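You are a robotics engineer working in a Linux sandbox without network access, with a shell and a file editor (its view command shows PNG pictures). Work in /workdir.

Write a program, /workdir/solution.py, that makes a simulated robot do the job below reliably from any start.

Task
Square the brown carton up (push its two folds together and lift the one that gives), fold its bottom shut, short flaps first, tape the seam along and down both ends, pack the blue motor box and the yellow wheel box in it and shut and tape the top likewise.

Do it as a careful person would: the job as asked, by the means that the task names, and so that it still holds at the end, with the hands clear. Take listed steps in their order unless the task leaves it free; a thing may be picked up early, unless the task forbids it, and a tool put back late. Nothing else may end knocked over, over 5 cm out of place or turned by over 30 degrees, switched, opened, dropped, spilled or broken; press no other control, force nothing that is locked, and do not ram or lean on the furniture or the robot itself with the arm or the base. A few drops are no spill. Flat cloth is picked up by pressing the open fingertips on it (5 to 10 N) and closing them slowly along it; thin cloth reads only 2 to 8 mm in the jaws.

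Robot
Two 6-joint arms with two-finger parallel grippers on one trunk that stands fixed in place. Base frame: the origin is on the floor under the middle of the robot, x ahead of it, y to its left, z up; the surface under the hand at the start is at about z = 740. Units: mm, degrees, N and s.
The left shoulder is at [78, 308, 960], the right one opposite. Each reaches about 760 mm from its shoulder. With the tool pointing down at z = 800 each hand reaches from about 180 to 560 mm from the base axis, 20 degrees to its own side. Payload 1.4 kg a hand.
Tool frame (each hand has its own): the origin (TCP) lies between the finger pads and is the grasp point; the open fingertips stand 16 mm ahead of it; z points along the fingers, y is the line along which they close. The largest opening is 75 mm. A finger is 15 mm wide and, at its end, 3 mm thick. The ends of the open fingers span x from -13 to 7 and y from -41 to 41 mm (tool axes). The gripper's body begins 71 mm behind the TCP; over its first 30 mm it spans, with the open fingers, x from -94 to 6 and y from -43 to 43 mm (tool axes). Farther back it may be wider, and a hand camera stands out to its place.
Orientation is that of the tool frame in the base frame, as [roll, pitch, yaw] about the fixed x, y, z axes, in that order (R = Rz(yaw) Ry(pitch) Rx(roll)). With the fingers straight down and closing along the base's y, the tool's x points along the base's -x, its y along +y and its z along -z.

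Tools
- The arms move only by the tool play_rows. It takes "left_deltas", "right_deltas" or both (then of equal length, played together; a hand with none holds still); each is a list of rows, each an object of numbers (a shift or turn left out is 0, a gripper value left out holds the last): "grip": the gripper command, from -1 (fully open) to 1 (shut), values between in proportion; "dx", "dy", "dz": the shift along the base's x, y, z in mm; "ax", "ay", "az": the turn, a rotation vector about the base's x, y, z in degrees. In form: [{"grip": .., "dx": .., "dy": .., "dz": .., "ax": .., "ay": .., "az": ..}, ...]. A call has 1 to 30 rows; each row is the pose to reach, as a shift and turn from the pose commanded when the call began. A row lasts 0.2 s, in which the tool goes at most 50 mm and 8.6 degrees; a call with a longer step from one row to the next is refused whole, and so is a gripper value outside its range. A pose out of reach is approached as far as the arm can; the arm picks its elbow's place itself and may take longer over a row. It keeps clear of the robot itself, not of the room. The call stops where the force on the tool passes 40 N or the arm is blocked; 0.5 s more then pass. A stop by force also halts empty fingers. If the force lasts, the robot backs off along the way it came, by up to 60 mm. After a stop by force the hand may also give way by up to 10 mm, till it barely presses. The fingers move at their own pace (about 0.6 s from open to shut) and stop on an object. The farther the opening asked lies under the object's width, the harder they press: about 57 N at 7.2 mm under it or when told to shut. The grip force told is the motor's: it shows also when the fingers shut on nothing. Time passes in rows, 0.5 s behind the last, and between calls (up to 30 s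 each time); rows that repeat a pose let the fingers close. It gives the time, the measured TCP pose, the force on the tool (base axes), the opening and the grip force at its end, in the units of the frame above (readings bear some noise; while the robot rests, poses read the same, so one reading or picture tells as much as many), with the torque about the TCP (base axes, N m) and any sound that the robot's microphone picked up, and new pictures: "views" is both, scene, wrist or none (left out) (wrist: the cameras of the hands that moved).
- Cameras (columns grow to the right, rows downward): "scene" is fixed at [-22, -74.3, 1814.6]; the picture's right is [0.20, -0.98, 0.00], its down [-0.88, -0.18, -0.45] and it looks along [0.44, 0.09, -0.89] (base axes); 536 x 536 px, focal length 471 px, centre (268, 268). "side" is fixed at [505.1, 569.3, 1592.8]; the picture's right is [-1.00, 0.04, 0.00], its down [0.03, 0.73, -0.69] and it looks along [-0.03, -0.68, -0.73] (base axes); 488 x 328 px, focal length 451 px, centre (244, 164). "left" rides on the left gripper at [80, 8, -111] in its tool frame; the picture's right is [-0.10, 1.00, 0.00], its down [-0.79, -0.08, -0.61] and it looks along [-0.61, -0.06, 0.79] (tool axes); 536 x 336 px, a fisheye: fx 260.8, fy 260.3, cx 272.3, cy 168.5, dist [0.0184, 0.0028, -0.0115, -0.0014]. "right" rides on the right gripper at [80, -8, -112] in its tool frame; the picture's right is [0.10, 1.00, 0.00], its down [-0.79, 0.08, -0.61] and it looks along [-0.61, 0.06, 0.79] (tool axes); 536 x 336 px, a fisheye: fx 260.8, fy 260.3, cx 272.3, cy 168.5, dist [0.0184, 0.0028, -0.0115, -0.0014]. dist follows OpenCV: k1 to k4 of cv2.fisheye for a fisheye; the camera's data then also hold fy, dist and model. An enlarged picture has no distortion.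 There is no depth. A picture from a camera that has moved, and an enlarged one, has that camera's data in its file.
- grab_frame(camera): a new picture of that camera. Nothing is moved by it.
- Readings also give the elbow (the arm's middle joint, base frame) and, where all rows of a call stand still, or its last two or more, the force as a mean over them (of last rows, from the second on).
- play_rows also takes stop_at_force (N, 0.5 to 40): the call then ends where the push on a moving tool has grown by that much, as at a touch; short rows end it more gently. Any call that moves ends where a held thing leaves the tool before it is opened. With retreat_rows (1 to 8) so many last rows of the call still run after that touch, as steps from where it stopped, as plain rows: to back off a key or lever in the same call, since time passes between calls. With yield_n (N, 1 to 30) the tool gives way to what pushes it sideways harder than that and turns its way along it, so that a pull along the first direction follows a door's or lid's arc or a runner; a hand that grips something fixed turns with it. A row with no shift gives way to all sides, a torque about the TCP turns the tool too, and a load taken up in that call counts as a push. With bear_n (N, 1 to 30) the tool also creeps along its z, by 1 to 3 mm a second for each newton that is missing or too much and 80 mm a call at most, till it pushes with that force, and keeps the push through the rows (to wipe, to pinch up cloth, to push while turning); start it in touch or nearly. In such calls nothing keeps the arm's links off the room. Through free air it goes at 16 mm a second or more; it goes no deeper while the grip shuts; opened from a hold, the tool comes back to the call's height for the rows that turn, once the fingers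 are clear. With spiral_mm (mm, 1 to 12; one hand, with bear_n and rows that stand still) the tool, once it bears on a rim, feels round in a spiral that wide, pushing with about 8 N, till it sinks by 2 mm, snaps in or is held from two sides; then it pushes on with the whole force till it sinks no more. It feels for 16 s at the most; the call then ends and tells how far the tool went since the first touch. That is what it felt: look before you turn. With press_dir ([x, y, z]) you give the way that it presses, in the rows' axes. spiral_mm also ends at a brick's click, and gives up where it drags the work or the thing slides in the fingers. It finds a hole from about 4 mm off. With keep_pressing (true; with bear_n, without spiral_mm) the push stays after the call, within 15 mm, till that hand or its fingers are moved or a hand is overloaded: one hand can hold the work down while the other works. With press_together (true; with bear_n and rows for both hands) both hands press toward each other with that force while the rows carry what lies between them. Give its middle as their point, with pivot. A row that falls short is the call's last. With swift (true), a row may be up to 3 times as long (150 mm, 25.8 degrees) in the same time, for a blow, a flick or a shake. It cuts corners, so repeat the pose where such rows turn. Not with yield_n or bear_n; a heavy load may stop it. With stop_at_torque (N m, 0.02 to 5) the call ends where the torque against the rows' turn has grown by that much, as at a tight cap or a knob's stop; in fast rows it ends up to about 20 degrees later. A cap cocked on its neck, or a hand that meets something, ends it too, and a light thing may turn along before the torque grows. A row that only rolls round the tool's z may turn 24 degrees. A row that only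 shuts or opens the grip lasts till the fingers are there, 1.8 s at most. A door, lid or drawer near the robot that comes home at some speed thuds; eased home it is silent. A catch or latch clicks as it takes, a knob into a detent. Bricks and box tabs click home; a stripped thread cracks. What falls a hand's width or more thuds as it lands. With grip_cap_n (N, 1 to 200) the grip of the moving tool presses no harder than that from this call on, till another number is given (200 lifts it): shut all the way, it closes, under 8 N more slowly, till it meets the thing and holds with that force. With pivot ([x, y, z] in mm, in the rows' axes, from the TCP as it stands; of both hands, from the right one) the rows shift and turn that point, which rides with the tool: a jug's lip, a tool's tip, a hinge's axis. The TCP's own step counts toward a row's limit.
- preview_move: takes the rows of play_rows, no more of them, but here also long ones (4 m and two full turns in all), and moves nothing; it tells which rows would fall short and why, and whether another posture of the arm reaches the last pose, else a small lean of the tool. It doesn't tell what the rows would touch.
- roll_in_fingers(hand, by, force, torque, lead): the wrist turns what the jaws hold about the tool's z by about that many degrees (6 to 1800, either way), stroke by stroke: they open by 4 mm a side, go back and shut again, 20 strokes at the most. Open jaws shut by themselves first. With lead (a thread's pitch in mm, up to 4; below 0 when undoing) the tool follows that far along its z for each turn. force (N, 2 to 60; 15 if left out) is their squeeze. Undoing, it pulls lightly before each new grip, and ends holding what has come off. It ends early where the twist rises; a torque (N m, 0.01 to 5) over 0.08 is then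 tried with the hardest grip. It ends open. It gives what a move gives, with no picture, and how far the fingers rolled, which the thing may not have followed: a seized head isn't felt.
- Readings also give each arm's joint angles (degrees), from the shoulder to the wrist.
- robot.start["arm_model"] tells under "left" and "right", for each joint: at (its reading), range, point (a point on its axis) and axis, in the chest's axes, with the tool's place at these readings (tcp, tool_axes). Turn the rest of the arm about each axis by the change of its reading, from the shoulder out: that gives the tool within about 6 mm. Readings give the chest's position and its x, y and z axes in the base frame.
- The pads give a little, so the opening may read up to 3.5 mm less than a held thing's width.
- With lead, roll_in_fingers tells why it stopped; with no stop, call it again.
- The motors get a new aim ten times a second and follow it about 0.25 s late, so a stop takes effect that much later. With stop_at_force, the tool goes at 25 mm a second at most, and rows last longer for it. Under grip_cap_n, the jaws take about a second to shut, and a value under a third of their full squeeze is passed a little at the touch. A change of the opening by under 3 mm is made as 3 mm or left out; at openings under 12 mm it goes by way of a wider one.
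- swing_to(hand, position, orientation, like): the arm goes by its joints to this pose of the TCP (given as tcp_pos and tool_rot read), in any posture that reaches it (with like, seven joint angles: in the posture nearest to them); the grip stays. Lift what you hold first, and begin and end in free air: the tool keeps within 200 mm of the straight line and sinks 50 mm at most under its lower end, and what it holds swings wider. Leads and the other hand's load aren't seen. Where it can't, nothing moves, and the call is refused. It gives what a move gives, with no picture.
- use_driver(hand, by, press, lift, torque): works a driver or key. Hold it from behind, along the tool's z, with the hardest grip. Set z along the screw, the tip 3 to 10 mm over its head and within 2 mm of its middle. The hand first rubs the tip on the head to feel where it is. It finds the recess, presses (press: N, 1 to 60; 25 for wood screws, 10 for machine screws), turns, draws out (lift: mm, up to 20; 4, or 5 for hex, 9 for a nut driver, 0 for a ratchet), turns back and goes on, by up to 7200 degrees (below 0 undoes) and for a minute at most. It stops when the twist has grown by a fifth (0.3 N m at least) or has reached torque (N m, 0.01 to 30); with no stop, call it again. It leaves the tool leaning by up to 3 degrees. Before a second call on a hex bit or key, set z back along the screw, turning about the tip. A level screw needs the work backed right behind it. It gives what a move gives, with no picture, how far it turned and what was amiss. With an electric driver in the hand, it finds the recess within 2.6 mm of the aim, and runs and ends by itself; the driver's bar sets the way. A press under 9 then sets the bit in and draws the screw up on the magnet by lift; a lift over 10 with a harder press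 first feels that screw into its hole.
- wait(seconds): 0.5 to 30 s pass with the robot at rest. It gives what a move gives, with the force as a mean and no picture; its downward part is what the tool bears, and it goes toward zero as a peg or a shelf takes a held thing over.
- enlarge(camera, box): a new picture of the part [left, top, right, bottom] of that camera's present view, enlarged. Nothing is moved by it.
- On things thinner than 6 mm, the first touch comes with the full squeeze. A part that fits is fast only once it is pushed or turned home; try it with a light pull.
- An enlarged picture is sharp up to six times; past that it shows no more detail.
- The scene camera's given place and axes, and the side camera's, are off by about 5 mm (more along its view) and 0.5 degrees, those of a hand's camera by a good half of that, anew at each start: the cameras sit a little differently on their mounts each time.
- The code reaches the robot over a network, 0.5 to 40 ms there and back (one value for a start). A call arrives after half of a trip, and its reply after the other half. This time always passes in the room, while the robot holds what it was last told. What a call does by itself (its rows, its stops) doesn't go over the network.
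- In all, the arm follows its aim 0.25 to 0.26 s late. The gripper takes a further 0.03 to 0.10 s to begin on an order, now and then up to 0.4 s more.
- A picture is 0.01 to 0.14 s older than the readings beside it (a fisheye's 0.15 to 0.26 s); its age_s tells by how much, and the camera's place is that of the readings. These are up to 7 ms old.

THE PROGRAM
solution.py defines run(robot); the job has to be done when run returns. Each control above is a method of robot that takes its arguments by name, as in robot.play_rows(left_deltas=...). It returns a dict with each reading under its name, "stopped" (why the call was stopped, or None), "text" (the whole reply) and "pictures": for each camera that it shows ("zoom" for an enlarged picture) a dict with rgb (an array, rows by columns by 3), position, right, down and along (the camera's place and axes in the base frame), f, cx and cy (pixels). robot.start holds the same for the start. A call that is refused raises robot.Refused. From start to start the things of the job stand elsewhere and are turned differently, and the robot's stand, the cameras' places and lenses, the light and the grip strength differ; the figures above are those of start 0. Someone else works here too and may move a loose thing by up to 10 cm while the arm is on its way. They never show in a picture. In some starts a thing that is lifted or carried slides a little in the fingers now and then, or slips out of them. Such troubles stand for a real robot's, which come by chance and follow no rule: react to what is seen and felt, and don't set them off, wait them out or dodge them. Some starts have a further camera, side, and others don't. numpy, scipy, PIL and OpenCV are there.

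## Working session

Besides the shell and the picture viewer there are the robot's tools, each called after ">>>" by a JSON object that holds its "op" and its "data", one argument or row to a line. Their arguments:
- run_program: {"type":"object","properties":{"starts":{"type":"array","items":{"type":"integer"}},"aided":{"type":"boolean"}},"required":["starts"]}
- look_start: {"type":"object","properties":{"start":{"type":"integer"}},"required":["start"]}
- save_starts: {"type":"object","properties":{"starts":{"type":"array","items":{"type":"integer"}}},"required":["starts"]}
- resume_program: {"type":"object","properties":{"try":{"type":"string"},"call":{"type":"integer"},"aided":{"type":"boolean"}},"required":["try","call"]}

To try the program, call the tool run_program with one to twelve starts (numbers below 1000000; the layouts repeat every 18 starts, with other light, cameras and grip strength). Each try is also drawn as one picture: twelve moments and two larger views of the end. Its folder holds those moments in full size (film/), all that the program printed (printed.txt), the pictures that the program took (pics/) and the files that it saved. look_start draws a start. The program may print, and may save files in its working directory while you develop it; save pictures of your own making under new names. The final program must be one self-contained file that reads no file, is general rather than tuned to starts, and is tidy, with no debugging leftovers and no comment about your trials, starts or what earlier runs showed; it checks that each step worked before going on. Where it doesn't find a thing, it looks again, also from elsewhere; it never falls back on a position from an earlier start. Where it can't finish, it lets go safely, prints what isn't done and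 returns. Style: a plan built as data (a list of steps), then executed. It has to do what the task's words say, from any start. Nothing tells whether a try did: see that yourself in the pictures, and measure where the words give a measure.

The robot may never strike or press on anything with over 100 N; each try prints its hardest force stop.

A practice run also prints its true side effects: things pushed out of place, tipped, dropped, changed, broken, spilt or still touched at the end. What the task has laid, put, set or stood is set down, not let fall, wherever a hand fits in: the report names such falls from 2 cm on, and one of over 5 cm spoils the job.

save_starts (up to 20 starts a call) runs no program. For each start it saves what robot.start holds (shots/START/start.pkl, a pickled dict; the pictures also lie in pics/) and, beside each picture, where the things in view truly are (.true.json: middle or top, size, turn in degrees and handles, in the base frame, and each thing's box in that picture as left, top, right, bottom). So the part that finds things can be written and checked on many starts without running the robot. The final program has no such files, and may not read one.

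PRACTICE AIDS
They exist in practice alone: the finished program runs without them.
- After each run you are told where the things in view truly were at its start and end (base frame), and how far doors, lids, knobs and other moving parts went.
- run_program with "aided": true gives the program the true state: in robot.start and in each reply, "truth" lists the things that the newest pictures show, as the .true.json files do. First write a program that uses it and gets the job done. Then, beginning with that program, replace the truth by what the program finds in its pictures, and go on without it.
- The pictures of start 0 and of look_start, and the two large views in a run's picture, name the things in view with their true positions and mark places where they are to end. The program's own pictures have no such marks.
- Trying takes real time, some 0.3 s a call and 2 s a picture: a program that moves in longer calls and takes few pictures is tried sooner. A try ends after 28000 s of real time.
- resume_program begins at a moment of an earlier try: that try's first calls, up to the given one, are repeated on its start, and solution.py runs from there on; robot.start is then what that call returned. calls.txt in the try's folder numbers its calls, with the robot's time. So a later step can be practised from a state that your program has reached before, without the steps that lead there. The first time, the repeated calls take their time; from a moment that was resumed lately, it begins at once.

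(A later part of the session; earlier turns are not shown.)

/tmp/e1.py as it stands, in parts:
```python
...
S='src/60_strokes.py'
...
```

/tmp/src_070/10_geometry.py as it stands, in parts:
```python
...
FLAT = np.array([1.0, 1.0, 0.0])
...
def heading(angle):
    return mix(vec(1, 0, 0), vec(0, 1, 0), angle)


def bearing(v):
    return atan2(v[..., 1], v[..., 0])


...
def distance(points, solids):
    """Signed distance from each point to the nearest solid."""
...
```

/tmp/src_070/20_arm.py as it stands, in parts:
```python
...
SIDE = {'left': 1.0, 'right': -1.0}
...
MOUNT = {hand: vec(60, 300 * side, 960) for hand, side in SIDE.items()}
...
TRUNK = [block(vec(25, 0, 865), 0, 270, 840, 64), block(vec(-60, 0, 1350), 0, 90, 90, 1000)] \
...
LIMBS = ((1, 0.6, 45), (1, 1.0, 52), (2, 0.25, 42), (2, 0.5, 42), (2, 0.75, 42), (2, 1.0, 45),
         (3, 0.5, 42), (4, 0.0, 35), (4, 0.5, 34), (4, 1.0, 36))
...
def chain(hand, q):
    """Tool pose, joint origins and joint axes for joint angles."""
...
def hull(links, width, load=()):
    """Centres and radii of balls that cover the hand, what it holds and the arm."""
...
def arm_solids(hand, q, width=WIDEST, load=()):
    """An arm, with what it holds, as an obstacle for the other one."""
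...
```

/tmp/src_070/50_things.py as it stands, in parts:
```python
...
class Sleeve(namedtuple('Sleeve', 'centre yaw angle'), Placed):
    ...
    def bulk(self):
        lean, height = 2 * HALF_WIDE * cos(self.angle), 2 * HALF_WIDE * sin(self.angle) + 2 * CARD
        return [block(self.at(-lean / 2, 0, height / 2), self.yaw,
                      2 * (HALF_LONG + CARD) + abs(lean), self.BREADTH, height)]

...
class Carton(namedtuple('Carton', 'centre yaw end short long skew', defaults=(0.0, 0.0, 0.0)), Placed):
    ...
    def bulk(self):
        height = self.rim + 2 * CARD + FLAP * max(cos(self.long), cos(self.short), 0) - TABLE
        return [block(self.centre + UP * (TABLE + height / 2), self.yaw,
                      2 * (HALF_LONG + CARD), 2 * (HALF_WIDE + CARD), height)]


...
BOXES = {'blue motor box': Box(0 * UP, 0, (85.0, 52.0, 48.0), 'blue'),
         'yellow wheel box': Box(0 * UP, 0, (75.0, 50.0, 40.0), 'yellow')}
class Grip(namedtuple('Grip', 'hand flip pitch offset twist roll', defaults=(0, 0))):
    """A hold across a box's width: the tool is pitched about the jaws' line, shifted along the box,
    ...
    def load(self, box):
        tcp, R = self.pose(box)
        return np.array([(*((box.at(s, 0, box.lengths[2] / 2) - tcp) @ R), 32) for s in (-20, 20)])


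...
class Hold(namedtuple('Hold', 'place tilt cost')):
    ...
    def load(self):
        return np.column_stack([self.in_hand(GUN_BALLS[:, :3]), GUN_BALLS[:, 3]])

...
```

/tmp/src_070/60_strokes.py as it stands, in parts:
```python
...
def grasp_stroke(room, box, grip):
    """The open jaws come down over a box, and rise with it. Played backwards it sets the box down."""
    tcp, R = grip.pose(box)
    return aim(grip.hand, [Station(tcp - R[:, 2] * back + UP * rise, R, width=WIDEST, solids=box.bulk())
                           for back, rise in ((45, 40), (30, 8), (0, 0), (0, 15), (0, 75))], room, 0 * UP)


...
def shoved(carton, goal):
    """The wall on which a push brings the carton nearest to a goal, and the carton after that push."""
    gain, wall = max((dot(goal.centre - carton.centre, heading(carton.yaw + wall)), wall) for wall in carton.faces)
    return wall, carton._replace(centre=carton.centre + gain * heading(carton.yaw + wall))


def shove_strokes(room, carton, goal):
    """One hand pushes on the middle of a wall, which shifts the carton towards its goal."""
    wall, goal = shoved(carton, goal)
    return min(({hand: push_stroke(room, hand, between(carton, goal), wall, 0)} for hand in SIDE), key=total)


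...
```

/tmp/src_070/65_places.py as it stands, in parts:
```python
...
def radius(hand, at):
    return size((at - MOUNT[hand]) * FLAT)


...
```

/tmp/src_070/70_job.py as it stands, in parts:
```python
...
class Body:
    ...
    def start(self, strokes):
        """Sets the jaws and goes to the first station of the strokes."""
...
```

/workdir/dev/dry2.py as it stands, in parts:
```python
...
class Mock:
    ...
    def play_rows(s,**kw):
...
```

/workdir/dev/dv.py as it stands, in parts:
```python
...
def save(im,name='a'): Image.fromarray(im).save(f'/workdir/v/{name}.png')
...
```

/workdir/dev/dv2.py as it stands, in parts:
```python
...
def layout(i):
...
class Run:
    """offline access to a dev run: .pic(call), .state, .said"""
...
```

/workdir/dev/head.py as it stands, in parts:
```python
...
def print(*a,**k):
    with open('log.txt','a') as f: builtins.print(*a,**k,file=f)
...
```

```bash
cd /workdir; cat dev/dv2.py; cat dev/dry2.py | head -90; cat /tmp/t1.py
```

```text
import sys,pickle,json,glob,os,time
for _f in sorted(glob.glob('/workdir/src/*.py')): exec(compile(open(_f).read(),_f,'exec'))
from PIL import Image
_s=open('/workdir/dev/dv.py').read(); exec(_s[_s.index('from PIL'):])
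exec(open('/workdir/dev/cam.py').read().replace('project(','proj('))
TRUTHS=json.load(open('/workdir/dev/truths.json'))
def truth(i): return TRUTHS[str(i%18)]
def layout(i):
    T=truth(i); ins=T['brown carton inside']; yaw=ins['yaw']%180
    for n,off in (('brown carton',0),('brown carton left wall',-35),('brown carton back wall',170),('brown carton right wall',205)):
        if n in T: c=vec(*T[n]['centre'][:2],0)+heading(yaw)*off; break
    B={7:(740,-3,-87.5),9:(729,0,-90),17:(705,20,-90)}.get(i%18) or (*T['leaflet']['centre'][:2],T['leaflet']['yaw'])
    inward=heading(B[2]+90); board=Board(vec(B[0],B[1],0)-96*inward,B[2]+180); bench=Bench(board.at(0,-100)*FLAT,board.yaw,board)
    g=T['red tape gun']; gun=Gun(vec(*g['centre'][:2],0),g['yaw'])
    boxes={k:BOXES[k]._replace(centre=vec(*T[k]['centre'][:2],0),yaw=T[k]['yaw']) for k in BOXES}
    return bench,Sleeve(c,yaw,2),gun,boxes

np.set_printoptions(precision=1,suppress=True,linewidth=170)
def screens_of(r):
    S=[corners(TRUNK[0]._replace(half=TRUNK[0].half+12))]+[corners(s) for s in TRUNK[2:]]
    for h in SIDE:
        R=Rotation.from_euler('xyz',r[h+'_tool_rot'],degrees=True).as_matrix()
        S+=arm_parts(h,joints(h,np.array(r[h+'_tcp_pos']),R)[0],r[h+'_width'])
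    return S
def shot(i,cam='scene'):
    s=start(i); return Picture(s['pictures'][cam],screens_of(s))
def outl(im,cam,parts,col=(0,255,0)):
    for p in parts: cv2.polylines(im,[cv2.convexHull((np.clip(project(cam,p),-5000,5000)*16).astype(np.int32))],True,col,1,cv2.LINE_AA,4)
    return im
def runpics(d):
    """[(call, path, camera, truth dict, readings)] for pictures of a dev run"""
    L=[json.loads(l) for l in open(d+'/truth.jsonl')]; L=[l for l in L if l[0]>L[0][0] or len(l[1])==1]
    F=[f for f in sorted(glob.glob(d+'/pics/*.png')) if not os.path.basename(f).startswith('000')]
    out=[]
    for l,f in zip(L,F):
        assert l[1][0] in f,(l[:2],f)
        out.append((l[0],f,l[1][0],{t['name']:t for t in l[2]},{h+k:v for h in SIDE for k,v in zip(('_tcp_pos','_tool_rot','_width'),l[3][h])}))
    return out
def wristpic(f,i,width=75):
    cam=loadpic(f); h='left' if 'left' in f else 'right'; s=start(i); c0=s['pictures'][h]
    M=lambda c:np.column_stack([c['right'],c['down'],c['along']])
    R0=Rotation.from_euler('xyz',s[h+'_tool_rot'],degrees=True).as_matrix()
    R=M(cam)@M(c0).T@R0; tcp=cam['position']-R@(R0.T@(c0['position']-np.array(s[h+'_tcp_pos'])))
    return Picture(cam,arm_parts(h,joints(h,tcp,R)[0],width)),tcp,R
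from scipy.optimize import least_squares
def camM(c): return np.column_stack([c['right'],c['down'],c['along']])
def movecam(c,x):
    M=turn(x[3:6])@camM(c); return {**c,'position':c['position']+x[:3],'right':M[:,0],'down':M[:,1],'along':M[:,2]}
def truecam(c,things):
    obs=[]
    for t in things:
        if 'box' not in t or 'size' not in t or 'centre' not in t or t.get('tilt') or 'carton' in t['name']: continue
        P=corners(block(vec(*t['centre']),t['yaw'],*t['size']))
        d=unit(P-c['position'])@c['along']
        if d.min()>0.25: obs.append((P,vec(*t['box']),t['name']))
    def res(x):
        cc=movecam(c,x); r=[]
        for P,b,n in obs:
            px=project(cc,P)+0.5; r+=list(np.r_[px.min(0),px.max(0)]-b)
        return np.r_[r,x[:3]/20,x[3:]/5]
    if len(obs)<2: return None
    s=least_squares(res,np.zeros(6),loss='soft_l1'); cov=np.linalg.inv(s.jac.T@s.jac)*0.25
    return s.x,np.sqrt(np.diag(cov)),s.fun[:-6],[o[2] for o in obs]
OFFSETS.update({h:np.zeros(6) for h in SIDE})
def _dec(x):
    if isinstance(x,list): return [_dec(v) for v in x]
    if not isinstance(x,dict): return x
    if 'NT' in x: return globals()[x['NT']](*_dec(x['v']))
    if 'A' in x: return np.array(x['A'])
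    if 'D' in x: return {k:_dec(v) for k,v in x['D']}
    return tuple(_dec(x['T']))
class Run:
    """offline access to a dev run: .pic(call), .state, .said"""
    def __init__(s,d,cal=True):
        s.d=d=glob.glob(f'/workdir/runs/{d}*')[0] if not d.startswith('/') else d
        s.shots={n:(name,_dec(a)) for n,name,a in map(json.loads,open(d+'/shots.jsonl'))}
        s.states=[(n,_dec(e)) for n,e in json.load(open(d+'/state.json'))] if os.path.exists(d+'/state.json') else []
        s.said=[(n,t,_dec(m),_dec(tr)) for n,t,m,tr in map(json.loads,open(d+'/said.jsonl'))] if os.path.exists(d+'/said.jsonl') else []
        s.eyes=Eyes(None); s.cal=s.states[-1][1] if cal and s.states else None; s.use()
        F=[f for f in sorted(glob.glob(d+'/pics/*.png'),key=lambda f:int(os.path.basename(f).split('_')[0])) if not os.path.basename(f).startswith('000') and 'zoom' not in f]
        s.files=dict(zip(s.shots,F))
    def use(s):
        if s.cal: OFFSETS.update(s.cal['OFFSETS']); s.eyes.__dict__.update(s.cal['eyes_'])
        else: OFFSETS.update({h:np.zeros(6) for h in SIDE})
    def raw(s,n):
        name,arms=s.shots[n]; assert name in s.files[n],(name,s.files[n]); return name,loadpic(s.files[n]),arms
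    def pic(s,n): s.use(); return s.eyes.develop(*s.raw(n))
    def before(s,n,k=3): return [s.pic(m) for m in [m for m in s.shots if m<=n][-k:]]
def masked(p,parts=()):
    im=p.camera['rgb'].copy(); im[p.layers[...,3]<0.5]//=2; im[...,2][p.layers[...,3]<0.5]+=60
    return outl(im,p.camera,parts)
def viewpic(v,parts):
    e=v.evidence; im=np.dstack([128+127*np.maximum(e,0)-100*np.maximum(-e,0)]+[128-100*np.abs(e)]*2).astype(np.uint8).copy()
    return outl(im,v.camera,parts)
import sys,pickle,os,time
exec(open('/workdir/dev/dv2.py').read())
src=open('/workdir/solution.py').read(); os.chdir('/tmp'); exec(src); import builtins; print=builtins.print
class Mock:
    def __init__(s,i):
        s.start=pickle.load(open(f'/workdir/shots/{i}/start.pkl','rb')); s.st={k:v for k,v in s.start.items() if k!='pictures'}
    def play_rows(s,**kw):
        n=0
        for h in SIDE:
            if h+'_deltas' in kw:
                r=kw[h+'_deltas'][-1]; n=len(kw[h+'_deltas'])
                s.st[h+'_tcp_pos']=np.array(s.st[h+'_tcp_pos'])+[r[k] for k in('dx','dy','dz')]
                s.st[h+'_tool_rot']=Rotation.from_matrix(turn([r[k] for k in('ax','ay','az')])@Rotation.from_euler('xyz',s.st[h+'_tool_rot'],degrees=True).as_matrix()).as_euler('xyz',degrees=True)
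                if 'grip' in r: s.st[h+'_width']={25:50,200:23}.get(kw.get('grip_cap_n'),37.5*(1-r['grip']))
        s.st['t']+=0.2*n+0.5
        return {**s.st,'stopped':None,'text':''}
    def wait(s,seconds): s.st['t']+=seconds; return {**s.st,'stopped':None,'text':''}
class Dry(Dev):
    def find_table(s):
        s.L=layout(I); s.bench=s.L[0]; s.hands.follow({h:REST[h] for h in SIDE},35)
    def calibrate(s): s.pictures=[None]
    def look(s,*n): return [None]*len(n)
    def find(s,name,th,p): return {'carton':s.L[1],'tape gun':s.L[2],**s.L[3]}[name]
    def spot(s,name,th,h): return th
    def inspect(s,*o): s.withdraw(); return s.carton
    def peek(s,*a,**k): pass
    def st(s,*a,**k): pass
    def said(s,*a,**k): pass
    def log(s,*a):
        if VERB or a[0] in('route','W','hop','pack','nudge','shove_strokes','carry_strokes','flap_strokes','couple_strokes','beside margin','packer') or a[0]=='margins' and min(m for m,c in a[1].values())<3: print('   ',k,*a)
Eyes.look=lambda s,*n:[None]*len(n)
find_board=lambda p:(layout(I)[0].board,1); find_bench=lambda p,b:layout(I)[0]
locate=lambda p,th,**k:Match(th,1,1,1); views_of=lambda *a,**k:[]; flap_angles=lambda *a:np.zeros((2,2))+90; tape_contrast=lambda *a:np.ones(2)
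print0=print
_lag=Hands.lag; Hands.lag=lambda s,h:vec(-11*cos(DRY.carton.yaw),-11*sin(DRY.carton.yaw),4.5) if sys._getframe(1).f_code.co_name=='break_open' else vec(0,0,4.5)
VERB=len(sys.argv)>2
for I in eval(sys.argv[1] if len(sys.argv)>1 else '[9]'):
    print('=== start',I); t=time.time(); DRY=Dry(Mock(I))
    for k,(title,f,*a) in enumerate(PLAN):
        if VERB: print(k,title,round(DRY.hands.read['t']))
        try: getattr(DRY,f.__name__)(*a)
        except Trouble as e: print('  TROUBLE',k,title,e,traceback.format_exc().split('\n')[-8:-2:2] if VERB else ''); break
    print('dry %.0f s, robot %.0f s'%(time.time()-t,DRY.hands.read['t']))
exec(open('/workdir/dev/dv2.py').read())
def rect(p,c,end,w=90,top=40,down=100,k=1):
    # unfold: lid part + wall
    edge=c.lid+end*(HALF_LONG+CARD)*c.along
    a=np.arange(-w,w,1/k); d=np.arange(-top,down,1/k)
    P=np.where((d<0)[:,None],edge+end*c.along*d[:,None],edge-UP*d[:,None])[:,None]+a[None,:,None]*c.across
    px=project(p.camera,P).astype(np.float32)
    im=cv2.remap(p.camera['rgb'],px[...,0],px[...,1],cv2.INTER_LINEAR)
    for y in (0,20,32,60): cv2.line(im,(0,(top+y)*k),(25,(top+y)*k),(0,255,0),1)
    return im
ims=[]
for run,n in (('070_start36',555),('070_start38',332),('070_start38',533),('070_start43',372),('070_start43',646),('070_start46',499),('070_start46',743),('070_start48',570),('070_start48',792),('070_start45',771)):
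    R=Run(run); c=[m.thing for k,t,m,tr in R.said if k<=n and t=='carton'][-1]
    ks=[k for k in R.shots if k<=n][-2:]
    for k,end in zip(ks,(1,-1)):
        im=rect(R.pic(k),c,end); cv2.putText(im,f'{run[-2:]} {n} {"near" if end>0 else "far"}',(30,15),0,0.4,(255,255,255),1); ims.append(im)
save(grid(ims,8))
```

```bash
cd /workdir; grep -v "^ *File\|^    [a-z]" runs/070_start41/log.txt | cut -c1-170 | sed -n 10,75p; echo; grep -n "STOP\|Could not" runs/070_start40/log.txt | cut -c1-260 | head -5; tail -30 runs/070_start40/calls.txt | cut -c1-200 | head -8
```

```text
   gauge 0.3 [-6.  3.  0.] res  [ 1. -2. -0.  1.  1.  1. -2. -0.]
  [74] seek tape gun [ 141. -494.] 326  seen 0.95 share 0.87 ERR [-2. -0.] 1.2
   packer [275, 40]
   W [468. -52.] 139 -38 O [438. -37.] 77 right [452. -60.]
[74] 3 clear the work place t=158
  [79] yellow wheel box [ 740. -124.] 76  seen 0.99 share 0.89 ERR [2. 1.] 5.1 <<<
   nudge yellow wheel box right [ 753. -132.] 41
  [83] yellow wheel box [ 764. -130.] 49  seen 0.56 share 0.89 ERR [4. 4.] -0.5
   margins {'r': (-2, 178)}
  [86] yellow wheel box [ 763. -131.] 48  seen 0.99 share 0.90 ERR [3. 3.] -1.5
   nudge yellow wheel box right [ 771. -144.] 13
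   margins {'r': (-2, 172)}
  [90] yellow wheel box [ 789. -158.] 29  seen 0.98 share 0.88 ERR [7. 1.] 0.9
   margins {'r': (-8, 814)}
Could not clear the work place: the hands cannot reach there.
  line 1995, in hop
    _, grip, goal = self.take_box(name, plan)
                    
  line 2009, in take_box
    
  line 2042, in nudge
    
  line 1763, in start

TROUBLE in 3 : the hands cannot reach there
  [90] now |l p[ 283.  295. 1019.] e[-0. -0. -0.] F[ 1. -0. -0.] w75 |r p[772. -87. 807.] e[ 0. -1. -2.] F[ 5.  0. -3.] w0 
     x1 [ 435. -173.] 45 w 2/- B 0/-/0/- T 0/-/0/- t0
  [100] carton [ 428. -175.] 45 [2] seen 0.95 share 0.96 ERR [-1. -4.] -0.4 w 2/2 B 0/0/0/0 T 0/0/0/0 t0
  [103] blue motor box [674.  46.] 148  seen 0.83 share 0.88 ERR [5. 1.] 3.0
  [106] lifted |l p[671.  47. 850.] e[-3.  1. -6.] F[ 0. -0. -3.] w52 
   hop blue motor box ('left', 0, -54, 0, 0, 0) [ 453. -115.] 185
  [112] blue motor box [ 453. -118.] 183  seen 0.82 share 0.94 ERR [ 5. -2.] -0.8 <<<
  [117] blue motor box [ 448. -114.] 184  seen 0.92 share 0.92 ERR [0. 2.] -0.1 <<<
  [120] lifted |r p[ 449. -115.  859.] e[ 1. -0. -2.] F[-4. -1. -3.] w52 
   hop blue motor box ('right', 0, 0, 0, 0, 0) [ 125. -725.] 99
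  [126] blue motor box [ 122. -728.] 99  seen 0.91 share 0.95 ERR [-5. -3.] -0.3
   margins {'r': (-8, 816)}
Could not clear the work place: the hands cannot reach there.
  line 1995, in hop
    _, grip, goal = self.take_box(name, plan)
                    
  line 2009, in take_box
    
  line 2042, in nudge
    
  line 1763, in start

TROUBLE in 3 : the hands cannot reach there
  [127] now |l p[ 285.  295. 1019.] e[ 1. -0. -0.] F[1. 0. 1.] w75 |r p[ 271. -369. 1024.] e[ 0. -0. -2.] F[ 3. -3.  1.] w75 
     x2 [ 435. -173.] 45 w 2/- B 0/-/0/0 T 0/-/0/0 t0
  [137] carton [ 429. -174.] 45 [2] seen 0.95 share 0.96 ERR [-1. -3.] -0.6 w 2/2 B 0/0/0/0 T 0/0/0/0 t0
   margins {'r': (-8, 816)}
  [141] yellow wheel box [ 788. -158.] 28  seen 0.99 share 0.89 ERR [5. 1.] -0.2
   nudge yellow wheel box right [ 790. -165.] 11
   margins {'r': (-8, 774)}
  [146] yellow wheel box [ 798. -176.] 27  seen 0.98 share 0.92 ERR [7. 2.] 0.5
   margins {'r': (-8, 1279)}
  [149] yellow wheel box [ 799. -179.] 24  seen 0.99 share 0.88 ERR [ 7. -1.] -1.9
   nudge yellow wheel box right [ 800. -185.] 9
   margins {'r': (-8, 1367)}
  [154] yellow wheel box [ 796. -180.] -13  seen 0.09 share 0.94 ERR [ 1. 14.] -35.6 <<<
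  [158] seek yellow wheel box [ 797. -198.] 32  seen 0.45 share 0.92 ERR [ 2. -4.] 9.8 <<<
  [162] seek yellow wheel box [ 792. -196.] 201  seen 0.96 share 0.87 ERR [-2. -2.] -1.2
   margins {'r': (-8, 770)}
  [165] yellow wheel box [ 800. -192.] -159  seen 0.99 share 0.90 ERR [6. 2.] -1.2
   nudge yellow wheel box right [ 801. -198.] 8

57:   STOP None ["right hand out of reach, approached as far as the arm can: row 24 (row 24: the arm would meet the robot's body; short by 8.0 mm and 2.0 degrees)"]
58:Could not fold the long bottom flaps: a pose was out of reach.
76:   STOP None ["right hand out of reach, approached as far as the arm can: row 21 (row 21: the arm would meet the robot's body; short by 15.0 mm and 5.0 degrees)"]
77:Could not fold the long bottom flaps: a pose was out of reach.
95:   STOP None ["right hand out of reach, approached as far as the arm can: row 23 (row 23: the arm would meet the robot's body; short by 11.0 mm and 3.0 degrees)"]
294 608.8 s play_rows
295 612.3 s play_rows
296 613.3 s wait
297 613.3 s grab_frame
298 613.4 s grab_frame
299 613.4 s grab_frame
300 616.1 s play_rows
301 622.7 s play_rows
```

```bash
cd /workdir; cat > /tmp/r1.py <<'E'
exec(open('/workdir/dev/dv2.py').read())
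def reach(skew,grips,name='yellow wheel box'):
    lo,hi=550,800
    while hi-lo>4:
        r=(lo+hi)/2; box=BOXES[name]._replace(centre=(MOUNT['right']+r*heading(0))*FLAT,yaw=skew)
        if any(grasp_stroke(TRUNK,box,g).margin>4 for g in grips): lo=r
        else: hi=r
    return round(lo)
A=[Grip('right',f,p,o,*s) for f in (0,180) for p in (-63,-59,-54,-45,-36,-18,0,18,36,45,54,59,63) for o in ((0,) if abs(p)<50 else (0,-24,24)) for s in ((0,0),(14,0),(-14,0),(0,14),(0,-14))]
B=[Grip('right',f,p,o,t,r) for f in (0,180) for p in (-63,-54,-45,-30,30,45,54,63) for o in (-24,24) for t in (-28,28,0) for r in (-20,0,20)]
T=[]
for s in (0,15,30,45,60,75,90,105,120,135,150,165):
    T.append((s,reach(s,A),reach(s,B))); print(T[-1],flush=True)
T=np.array(T+[(180,*T[0][1:])]); np.save('/tmp/reach.npy',T)
E
python3 /tmp/r1.py; cat > /tmp/r2.py <<'E'
exec(open('/workdir/dev/dv2.py').read())
T=np.load('/tmp/reach.npy'); rng=np.random.default_rng(0)
def ex(box,c): return min(radius(h,box.centre)-np.interp(((box.yaw-bearing(box.centre-MOUNT[h]))*-SIDE[h])%180,T[:,0],T[:,c]) for h in SIDE)
tot=np.zeros(2)
for i in range(18):
    bench,s,g,boxes=layout(i); o=f'{i}'
    for n,b in boxes.items():
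        M=[b._replace(centre=b.centre+rng.uniform(50,100)*heading(rng.uniform(0,360)),yaw=b.yaw+rng.uniform(-20,20)) for _ in range(300)]
        f=[np.mean([ex(m,c)>0 for m in M]) for c in (1,2)]; tot+=f
        o+=f' | {n[:4]} {b.centre[:2]} ex {ex(b,1):.0f} moved bad {f[0]:.2f} {f[1]:.2f}'
    print(o)
print(tot/36)
E
python3 /tmp/r2.py; python3 - <<'E'
import json
T=json.load(open('/workdir/dev/truths.json'))['5']['yellow wheel box']; print(T['centre'],T['yaw'])
E
grep -n "yellow" runs/070_start41/log.txt | head -3
```

```text
(0, 734, 745)
(15, 738, 749)
(30, 726, 741)
(45, 698, 741)
(60, 659, 730)
(75, 605, 702)
(90, 570, 671)
(105, 605, 702)
(120, 659, 730)
(135, 698, 741)
(150, 726, 741)
(165, 738, 749)
0 | blue [668. -21.] ex -50 moved bad 0.29 0.09 | yell [592.  81.] ex -83 moved bad 0.03 0.00
1 | blue [625. -92.] ex -125 moved bad 0.00 0.00 | yell [694.  45.] ex -2 moved bad 0.50 0.26
2 | blue [653. -31.] ex -86 moved bad 0.08 0.02 | yell [446. -22.] ex -209 moved bad 0.00 0.00
3 | blue [518. 289.] ex -146 moved bad 0.00 0.00 | yell [270. 397.] ex -505 moved bad 0.00 0.00
4 | blue [407. 360.] ex -251 moved bad 0.00 0.00 | yell [312. 227.] ex -476 moved bad 0.00 0.00
5 | blue [675.  42.] ex -70 moved bad 0.13 0.05 | yell [ 694. -146.] ex -8 moved bad 0.50 0.11
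6 | blue [ 684. -140.] ex -93 moved bad 0.04 0.00 | yell [595. -11.] ex -127 moved bad 0.00 0.00
7 | blue [584. 368.] ex -208 moved bad 0.00 0.00 | yell [373. 344.] ex -351 moved bad 0.00 0.00
8 | blue [642. -71.] ex -69 moved bad 0.06 0.00 | yell [ 535. -119.] ex -130 moved bad 0.00 0.00
9 | blue [545. 365.] ex -217 moved bad 0.00 0.00 | yell [311. 380.] ex -403 moved bad 0.00 0.00
10 | blue [629. -71.] ex -54 moved bad 0.18 0.00 | yell [393.  88.] ex -342 moved bad 0.00 0.00
11 | blue [506.   4.] ex -194 moved bad 0.00 0.00 | yell [434.  81.] ex -299 moved bad 0.00 0.00
12 | blue [595.  54.] ex -148 moved bad 0.00 0.00 | yell [549. -30.] ex -141 moved bad 0.00 0.00
13 | blue [336. 425.] ex -365 moved bad 0.00 0.00 | yell [579. 337.] ex -210 moved bad 0.00 0.00
14 | blue [461. -76.] ex -276 moved bad 0.00 0.00 | yell [556.  36.] ex -155 moved bad 0.00 0.00
15 | blue [746. -37.] ex -2 moved bad 0.47 0.37 | yell [548. 137.] ex -156 moved bad 0.00 0.00
16 | blue [709. -88.] ex -54 moved bad 0.28 0.18 | yell [697.  84.] ex 51 moved bad 0.74 0.33
17 | blue [532. 264.] ex -100 moved bad 0.00 0.00 | yell [556. 453.] ex -67 moved bad 0.09 0.00
[0.1 0. ]
[694.0, -146.0, 760.0] -107.0
8:  [70] seek yellow wheel box [ 689. -141.] 74  seen 0.99 share 0.89 ERR [-5.  5.] 0.7
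15:  [79] yellow wheel box [ 740. -124.] 76  seen 0.99 share 0.89 ERR [2. 1.] 5.1 <<<
16:   nudge yellow wheel box right [ 753. -132.] 41
```

```bash
cd /workdir; sed -n 50,62p runs/070_start40/log.txt | cut -c1-200; grep -n " now " runs/070_start40/log.txt | cut -c1-200; cat > /tmp/r3.py <<'E'
exec(open('/workdir/dev/dv2.py').read())
R=Run('070_start40'); n,S=[s for s in R.states if s[1]['step']==8][0]
c=[m.thing for k,t,m,tr in R.said if k<=n and t=='carton'][-1]; print(c,S['work'],S['tape_yaw'])
room=TRUNK+S['bench'].bulk()+S['gun'].bulk()+[s for b in S['boxes'].values() for s in b.bulk()]
for k,t,m,tr in R.said:
    if k>n and t=='carton':
        c=m.thing; g=shoved(c,c._replace(centre=S['work']))[1]
        st=shove_strokes(room,c,g)
        for h,s in st.items():
            print(k,h,c.centre,round(c.yaw),s.margin,s.cost)
            for q in s.q[[0,1,-1]]:
                L=chain(h,q); C,r=hull(L,0); nb=len(C)-len(LIMBS)
                own=arm_solids(h,q)[4:5]
                print('  ',q,L.tcp,'trunk',(distance(C,TRUNK[:1])-r).min().round(),'mount',(distance(C,TRUNK[2:])-r).min().round(),(distance(C,TRUNK[2:])-r).argmin(),nb,'upper',(distance(C[:nb],own)-r[:nb]).min().round())
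        break
E
python3 /tmp/r3.py; grep -h "meet the robot" runs/*/log.txt | cut -c1-220 | sort | uniq -c | sort -rn | head; grep -l "meet the robot" runs/*/log.txt
```

```text
  [236] short |l p[ 346. -141.  907.] e[ -6. -19.  15.] F[-4.  5. 13.] w40 |r p[ 286. -284.  899.] e[ 8. 11.  1.] F[-1.  3. -0.] w40 
  [244] carton [ 334. -225.] 63 ['bottom', 80, 0, 0] seen 0.97 share 0.89 ERR [ 2. -5.] -1.8 w 87/87 B 87/91/0/0 T -/0/0/0 t90
   short [[80, 95], [70, 95]]
[244] 8 fold the long bottom flaps t=517
   couple_strokes
  [264] carton [ 318. -232.] 115 ['bottom', 80, 0, 0] seen 0.89 share 0.92 ERR [-2. -0.] -0.1 w 92/92 B 87/91/0/0 T 1/0/0/0 t90
   shove_strokes
   STOP None ["right hand out of reach, approached as far as the arm can: row 24 (row 24: the arm would meet the robot's body; short by 8.0 mm and 2.0 degrees)"]
Could not fold the long bottom flaps: a pose was out of reach.
  line 1767, in start
    self.travel({hand: stroke.q[0] for hand, stroke in strokes.items()})
    
  line 1754, in travel
72:  [265] now |l p[ 282.  223. 1069.] e[-0.  0.  1.] F[0. 1. 1.] w0 |r p[ 206. -333.  946.] e[0. 0. 0.] F[-1.  0. -1.] w0 
91:  [277] now |l p[ 282.  223. 1069.] e[0. 0. 0.] F[-0. -0.  0.] w14 |r p[ 205. -339.  943.] e[0. 0. 0.] F[ 0. -2.  0.] w0 
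110:  [289] now |l p[ 282.  223. 1069.] e[ 0. -0.  0.] F[ 0. -1. -0.] w28 |r p[ 206. -334.  935.] e[0. 0. 0.] F[ 1. -2. -0.] w0 
129:  [301] now |l p[ 283.  223. 1069.] e[ 0. -0. -0.] F[-0.  1.  0.] w42 |r p[ 204. -317.  940.] e[0. 0. 0.] F[-0. -1.  1.] w0 
148:  [313] now |l p[ 283.  223. 1069.] e[ 1. -0. -0.] F[ 0. -0. -0.] w56 |r p[ 205. -324.  937.] e[0. 0. 0.] F[ 1. -2. -1.] w0 
Carton(centre=array([ 334.4, -224.7,    0. ]), yaw=63.256498238677246, end='bottom', short=80, long=0.0, skew=0) [ 336. -220.    0.] 117.9579871292163
264 right [ 318.1 -231.5    0. ] 115 8.033767700195312 34.22289266803917
   [-50.7 -11.8 140.5  71.7  52.1   2.8] [ 192.3 -297.9  936.5] trunk 46.0 mount 19.0 24 42 upper -21.0
   [-45.5  -3.1 144.3  58.9  48.8  16.4] [ 214.9 -288.   905.9] trunk 23.0 mount 22.0 41 42 upper 0.0
   [-51.1  11.2 138.3  73.5  43.7   5.8] [ 211.4 -291.5  933. ] trunk 18.0 mount 36.0 24 42 upper -10.0
      1    STOP None ["right hand out of reach, approached as far as the arm can: row 29 (row 29: the arm would meet the robot's body; short by 9.0 mm and 3.0 degrees)"]
      1    STOP None ["right hand out of reach, approached as far as the arm can: row 24 (row 24: the arm would meet the robot's body; short by 8.0 mm and 2.0 degrees)"]
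      1    STOP None ["right hand out of reach, approached as far as the arm can: row 23 (row 23: the arm would meet the robot's body; short by 28.0 mm and 8.0 degrees)"]
      1    STOP None ["right hand out of reach, approached as far as the arm can: row 23 (row 23: the arm would meet the robot's body; short by 11.0 mm and 3.0 degrees)"]
      1    STOP None ["right hand out of reach, approached as far as the arm can: row 21 (row 21: the arm would meet the robot's body; short by 15.0 mm and 5.0 degrees)"]
runs/070_start40/log.txt
```

```bash
cd /workdir; grep -h "STOP" runs/070_start43/log.txt | cut -c1-400; cat > solution.py <<'E'
def run(robot):
    def go(rows):
        r = robot.play_rows(right_deltas=rows)
        print(r['right_tcp_pos'], r['right_tool_rot'], r['stopped'], [l[:330] for l in r['text'].split('\n') if 'reach' in l or 'command' in l])
    print(robot.start['right_tcp_pos'], robot.start['right_tool_rot'])
    go([dict(dz=10 * k) for k in range(1, 16)] + [dict(dz=150)] * 2)
    go([dict(dz=-10 * k) for k in range(1, 16)] + [dict(dz=-150)] * 2)
    go([dict(dz=10 * k) for k in [*range(1, 16), *range(14, -1, -1)]])
    go([dict(dz=0)] * 2)
E
```

```text
   STOP None ["right hand out of reach, approached as far as the arm can: row 1 (row 1: the arm can't take that pose from this posture; short by 0.0 mm and 3.0 degrees)"]
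```

>>> {"op": "run_program", "data": {
  "starts": [9],
  "aided": true
}}

```text
start 9: the program ran to its end; ended at 14 s after 4 calls; force stops 0; side effects: none; picture: runs/071_start9/film.png
truly, at the start (base frame, mm): blue motor box middle [545.0, 365.0, 764.0], turned -132.0 degrees; brown carton inside top [385.0, 85.0, 828.0], turned -90.0 degrees; yellow wheel box middle [311.0, 380.0, 760.0], turned 75.0 degrees; red tape gun middle [454.0, -346.0, 769.0], turned 10.0 degrees; brown carton right bottom flap middle [340.0, -120.0, 745.0], turned to -0.0 degrees (shut 90.0, open 0.0); brown carton right wall middle [430.0, -120.0, 745.0], turned to 2.0 degrees (shut 90.0, open 0.0); brown carton back bottom flap middle [336.0, -85.0, 752.0], turned to 0.0 degrees (shut 90.0, open 0.0); brown carton back wall middle [430.0, -85.0, 752.0], turned to 178.0 degrees (shut 90.0, open 0.0); brown carton right top flap middle [520.0, -120.0, 745.0], turned to -0.0 degrees (shut 90.0, open 0.0); brown carton back top flap middle [524.0, -85.0, 752.0], turned to 0.0 degrees (shut 90.0, open 0.0)
truly, at the end (base frame, mm): blue motor box middle [545.0, 365.0, 764.0], turned -132.0 degrees; brown carton inside top [385.0, 85.0, 828.0], turned -90.0 degrees; yellow wheel box middle [311.0, 380.0, 760.0], turned 75.0 degrees; red tape gun middle [454.0, -346.0, 769.0], turned 10.0 degrees; brown carton right bottom flap middle [340.0, -120.0, 745.0], turned to -0.0 degrees (shut 90.0, open 0.0); brown carton right wall middle [430.0, -120.0, 745.0], turned to 2.0 degrees (shut 90.0, open 0.0); brown carton back bottom flap middle [336.0, -85.0, 752.0], turned to 0.0 degrees (shut 90.0, open 0.0); brown carton back wall middle [430.0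, -85.0, 752.0], turned to 178.0 degrees (shut 90.0, open 0.0); brown carton right top flap middle [520.0, -120.0, 745.0], turned to -0.0 degrees (shut 90.0, open 0.0); brown carton back top flap middle [524.0, -85.0, 752.0], turned to 0.0 degrees (shut 90.0, open 0.0)
truly, parts that move: brown carton right bottom flap turns from 90 (shut) to 0 (open) degrees: -0 at the start, -0 to -0 on the way, -0 at the end; brown carton right wall turns from 90 (shut) to 0 (open) degrees: 2 at the start, 2 to 2 on the way, 2 at the end; brown carton back bottom flap turns from 90 (shut) to 0 (open) degrees: 0 at the start, 0 to 0 on the way, 0 at the end; brown carton back wall turns from 90 (shut) to 0 (open) degrees: 178 at the start, 178 to 178 on the way, 178 at the end; brown carton right top flap turns from 90 (shut) to 0 (open) degrees: -0 at the start, -0 to -0 on the way, -0 at the end; brown carton back top flap turns from 90 (shut) to 0 (open) degrees: 0 at the start, 0 to 0 on the way, 0 at the end
[309.7, -369.4, 960.0] [-179.6, -0.1, 179.9]
[309.2, -369.4, 1032.5] [-179.6, 0.0, 179.8] None ['right hand out of reach, approached as far as the arm can: row 8 (row 8: joint 4 at its end (1 is at the shoulder); short by 7.0 mm and 0.0 degrees)']
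[309.4, -368.1, 882.3] [-179.6, -0.1, 179.9] None []
[309.5, -370.0, 882.3] [-179.6, -0.1, 179.8] None []
[309.4, -370.1, 882.4] [-179.6, -0.1, 179.8] None []
```

```bash
cd /workdir; for f in runs/06[5-9]*/log.txt runs/070*/log.txt; do echo -n "$(echo $f | cut -d/ -f2) "; awk '/ h [0-9]/{h=$2} /span/{printf "h%s s%s ",h,$2; w=1} w&&/\] carton /{match($0,/\[[0-9]+\] seen/); printf "%s| ", substr($0,RSTART,RLENGTH-5); w=0} END{print ""}' $f; done | grep " h"
```

```text
065_start0 h9.8 s380.9 [92]| 
067_start18 h9.2 s379.2 [92]| 
067_start19 h10.3 s381.2 [104]| 
067_start21 h9.6 s386.3 [92]| 
067_start22 h10.0 s319.2 [2]| h9.4 s384.1 [92]| 
067_start23 h9.5 s380.9 [92]| 
067_start24 h9.8 s376.0 [104]| 
067_start25 h9.2 s387.4 [92]| 
067_start27 h9.5 s384.4 [92]| 
067_start31 h10.2 s387.5 [92]| 
067_start33 h9.8 s313.1 [2]| h10.8 s296.3 [2]| h8.2 s381.8 [92]| 
067_start34 h9.6 s387.8 [92]| 
067_start35 h9.7 s387.0 [92]| 
068_start18 h9.1 s380.5 [92]| 
068_start19 h9.1 s380.7 [92]| 
068_start20 h9.3 s377.6 [92]| 
068_start21 h9.1 s388.5 [92]| 
068_start22 h9.0 s384.2 [92]| 
068_start24 h8.5 s377.2 [104]| 
068_start25 h8.5 s386.9 [92]| 
068_start26 h8.9 s386.6 [92]| 
068_start33 h9.3 s383.5 [92]| 
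068_start34 h8.8 s388.5 [92]| 
070_start36 h8.8 s382.3 [92]| 
070_start38 h8.7 s382.5 [92]| 
070_start39 h9.2 s386.9 [92]| 
070_start40 h9.1 s386.8 [92]| 
070_start43 h8.4 s389.9 [92]| 
070_start45 h9.3 s384.8 [92]| 
070_start46 h9.0 s381.1 [92]| 
070_start47 h9.7 s382.0 [92]| 
070_start48 h8.4 s304.8 [2]| h7.7 s297.7 [2]| h10.5 s299.4 [2]| h7.2 s380.6 [92]| 
070_start50 h9.3 s320.7 [2]| h7.7 s312.8 [2]| h9.9 s314.3 [2]| h7.3 s387.8 [92]| 
070_start53 h8.3 s386.7 [92]| 
```

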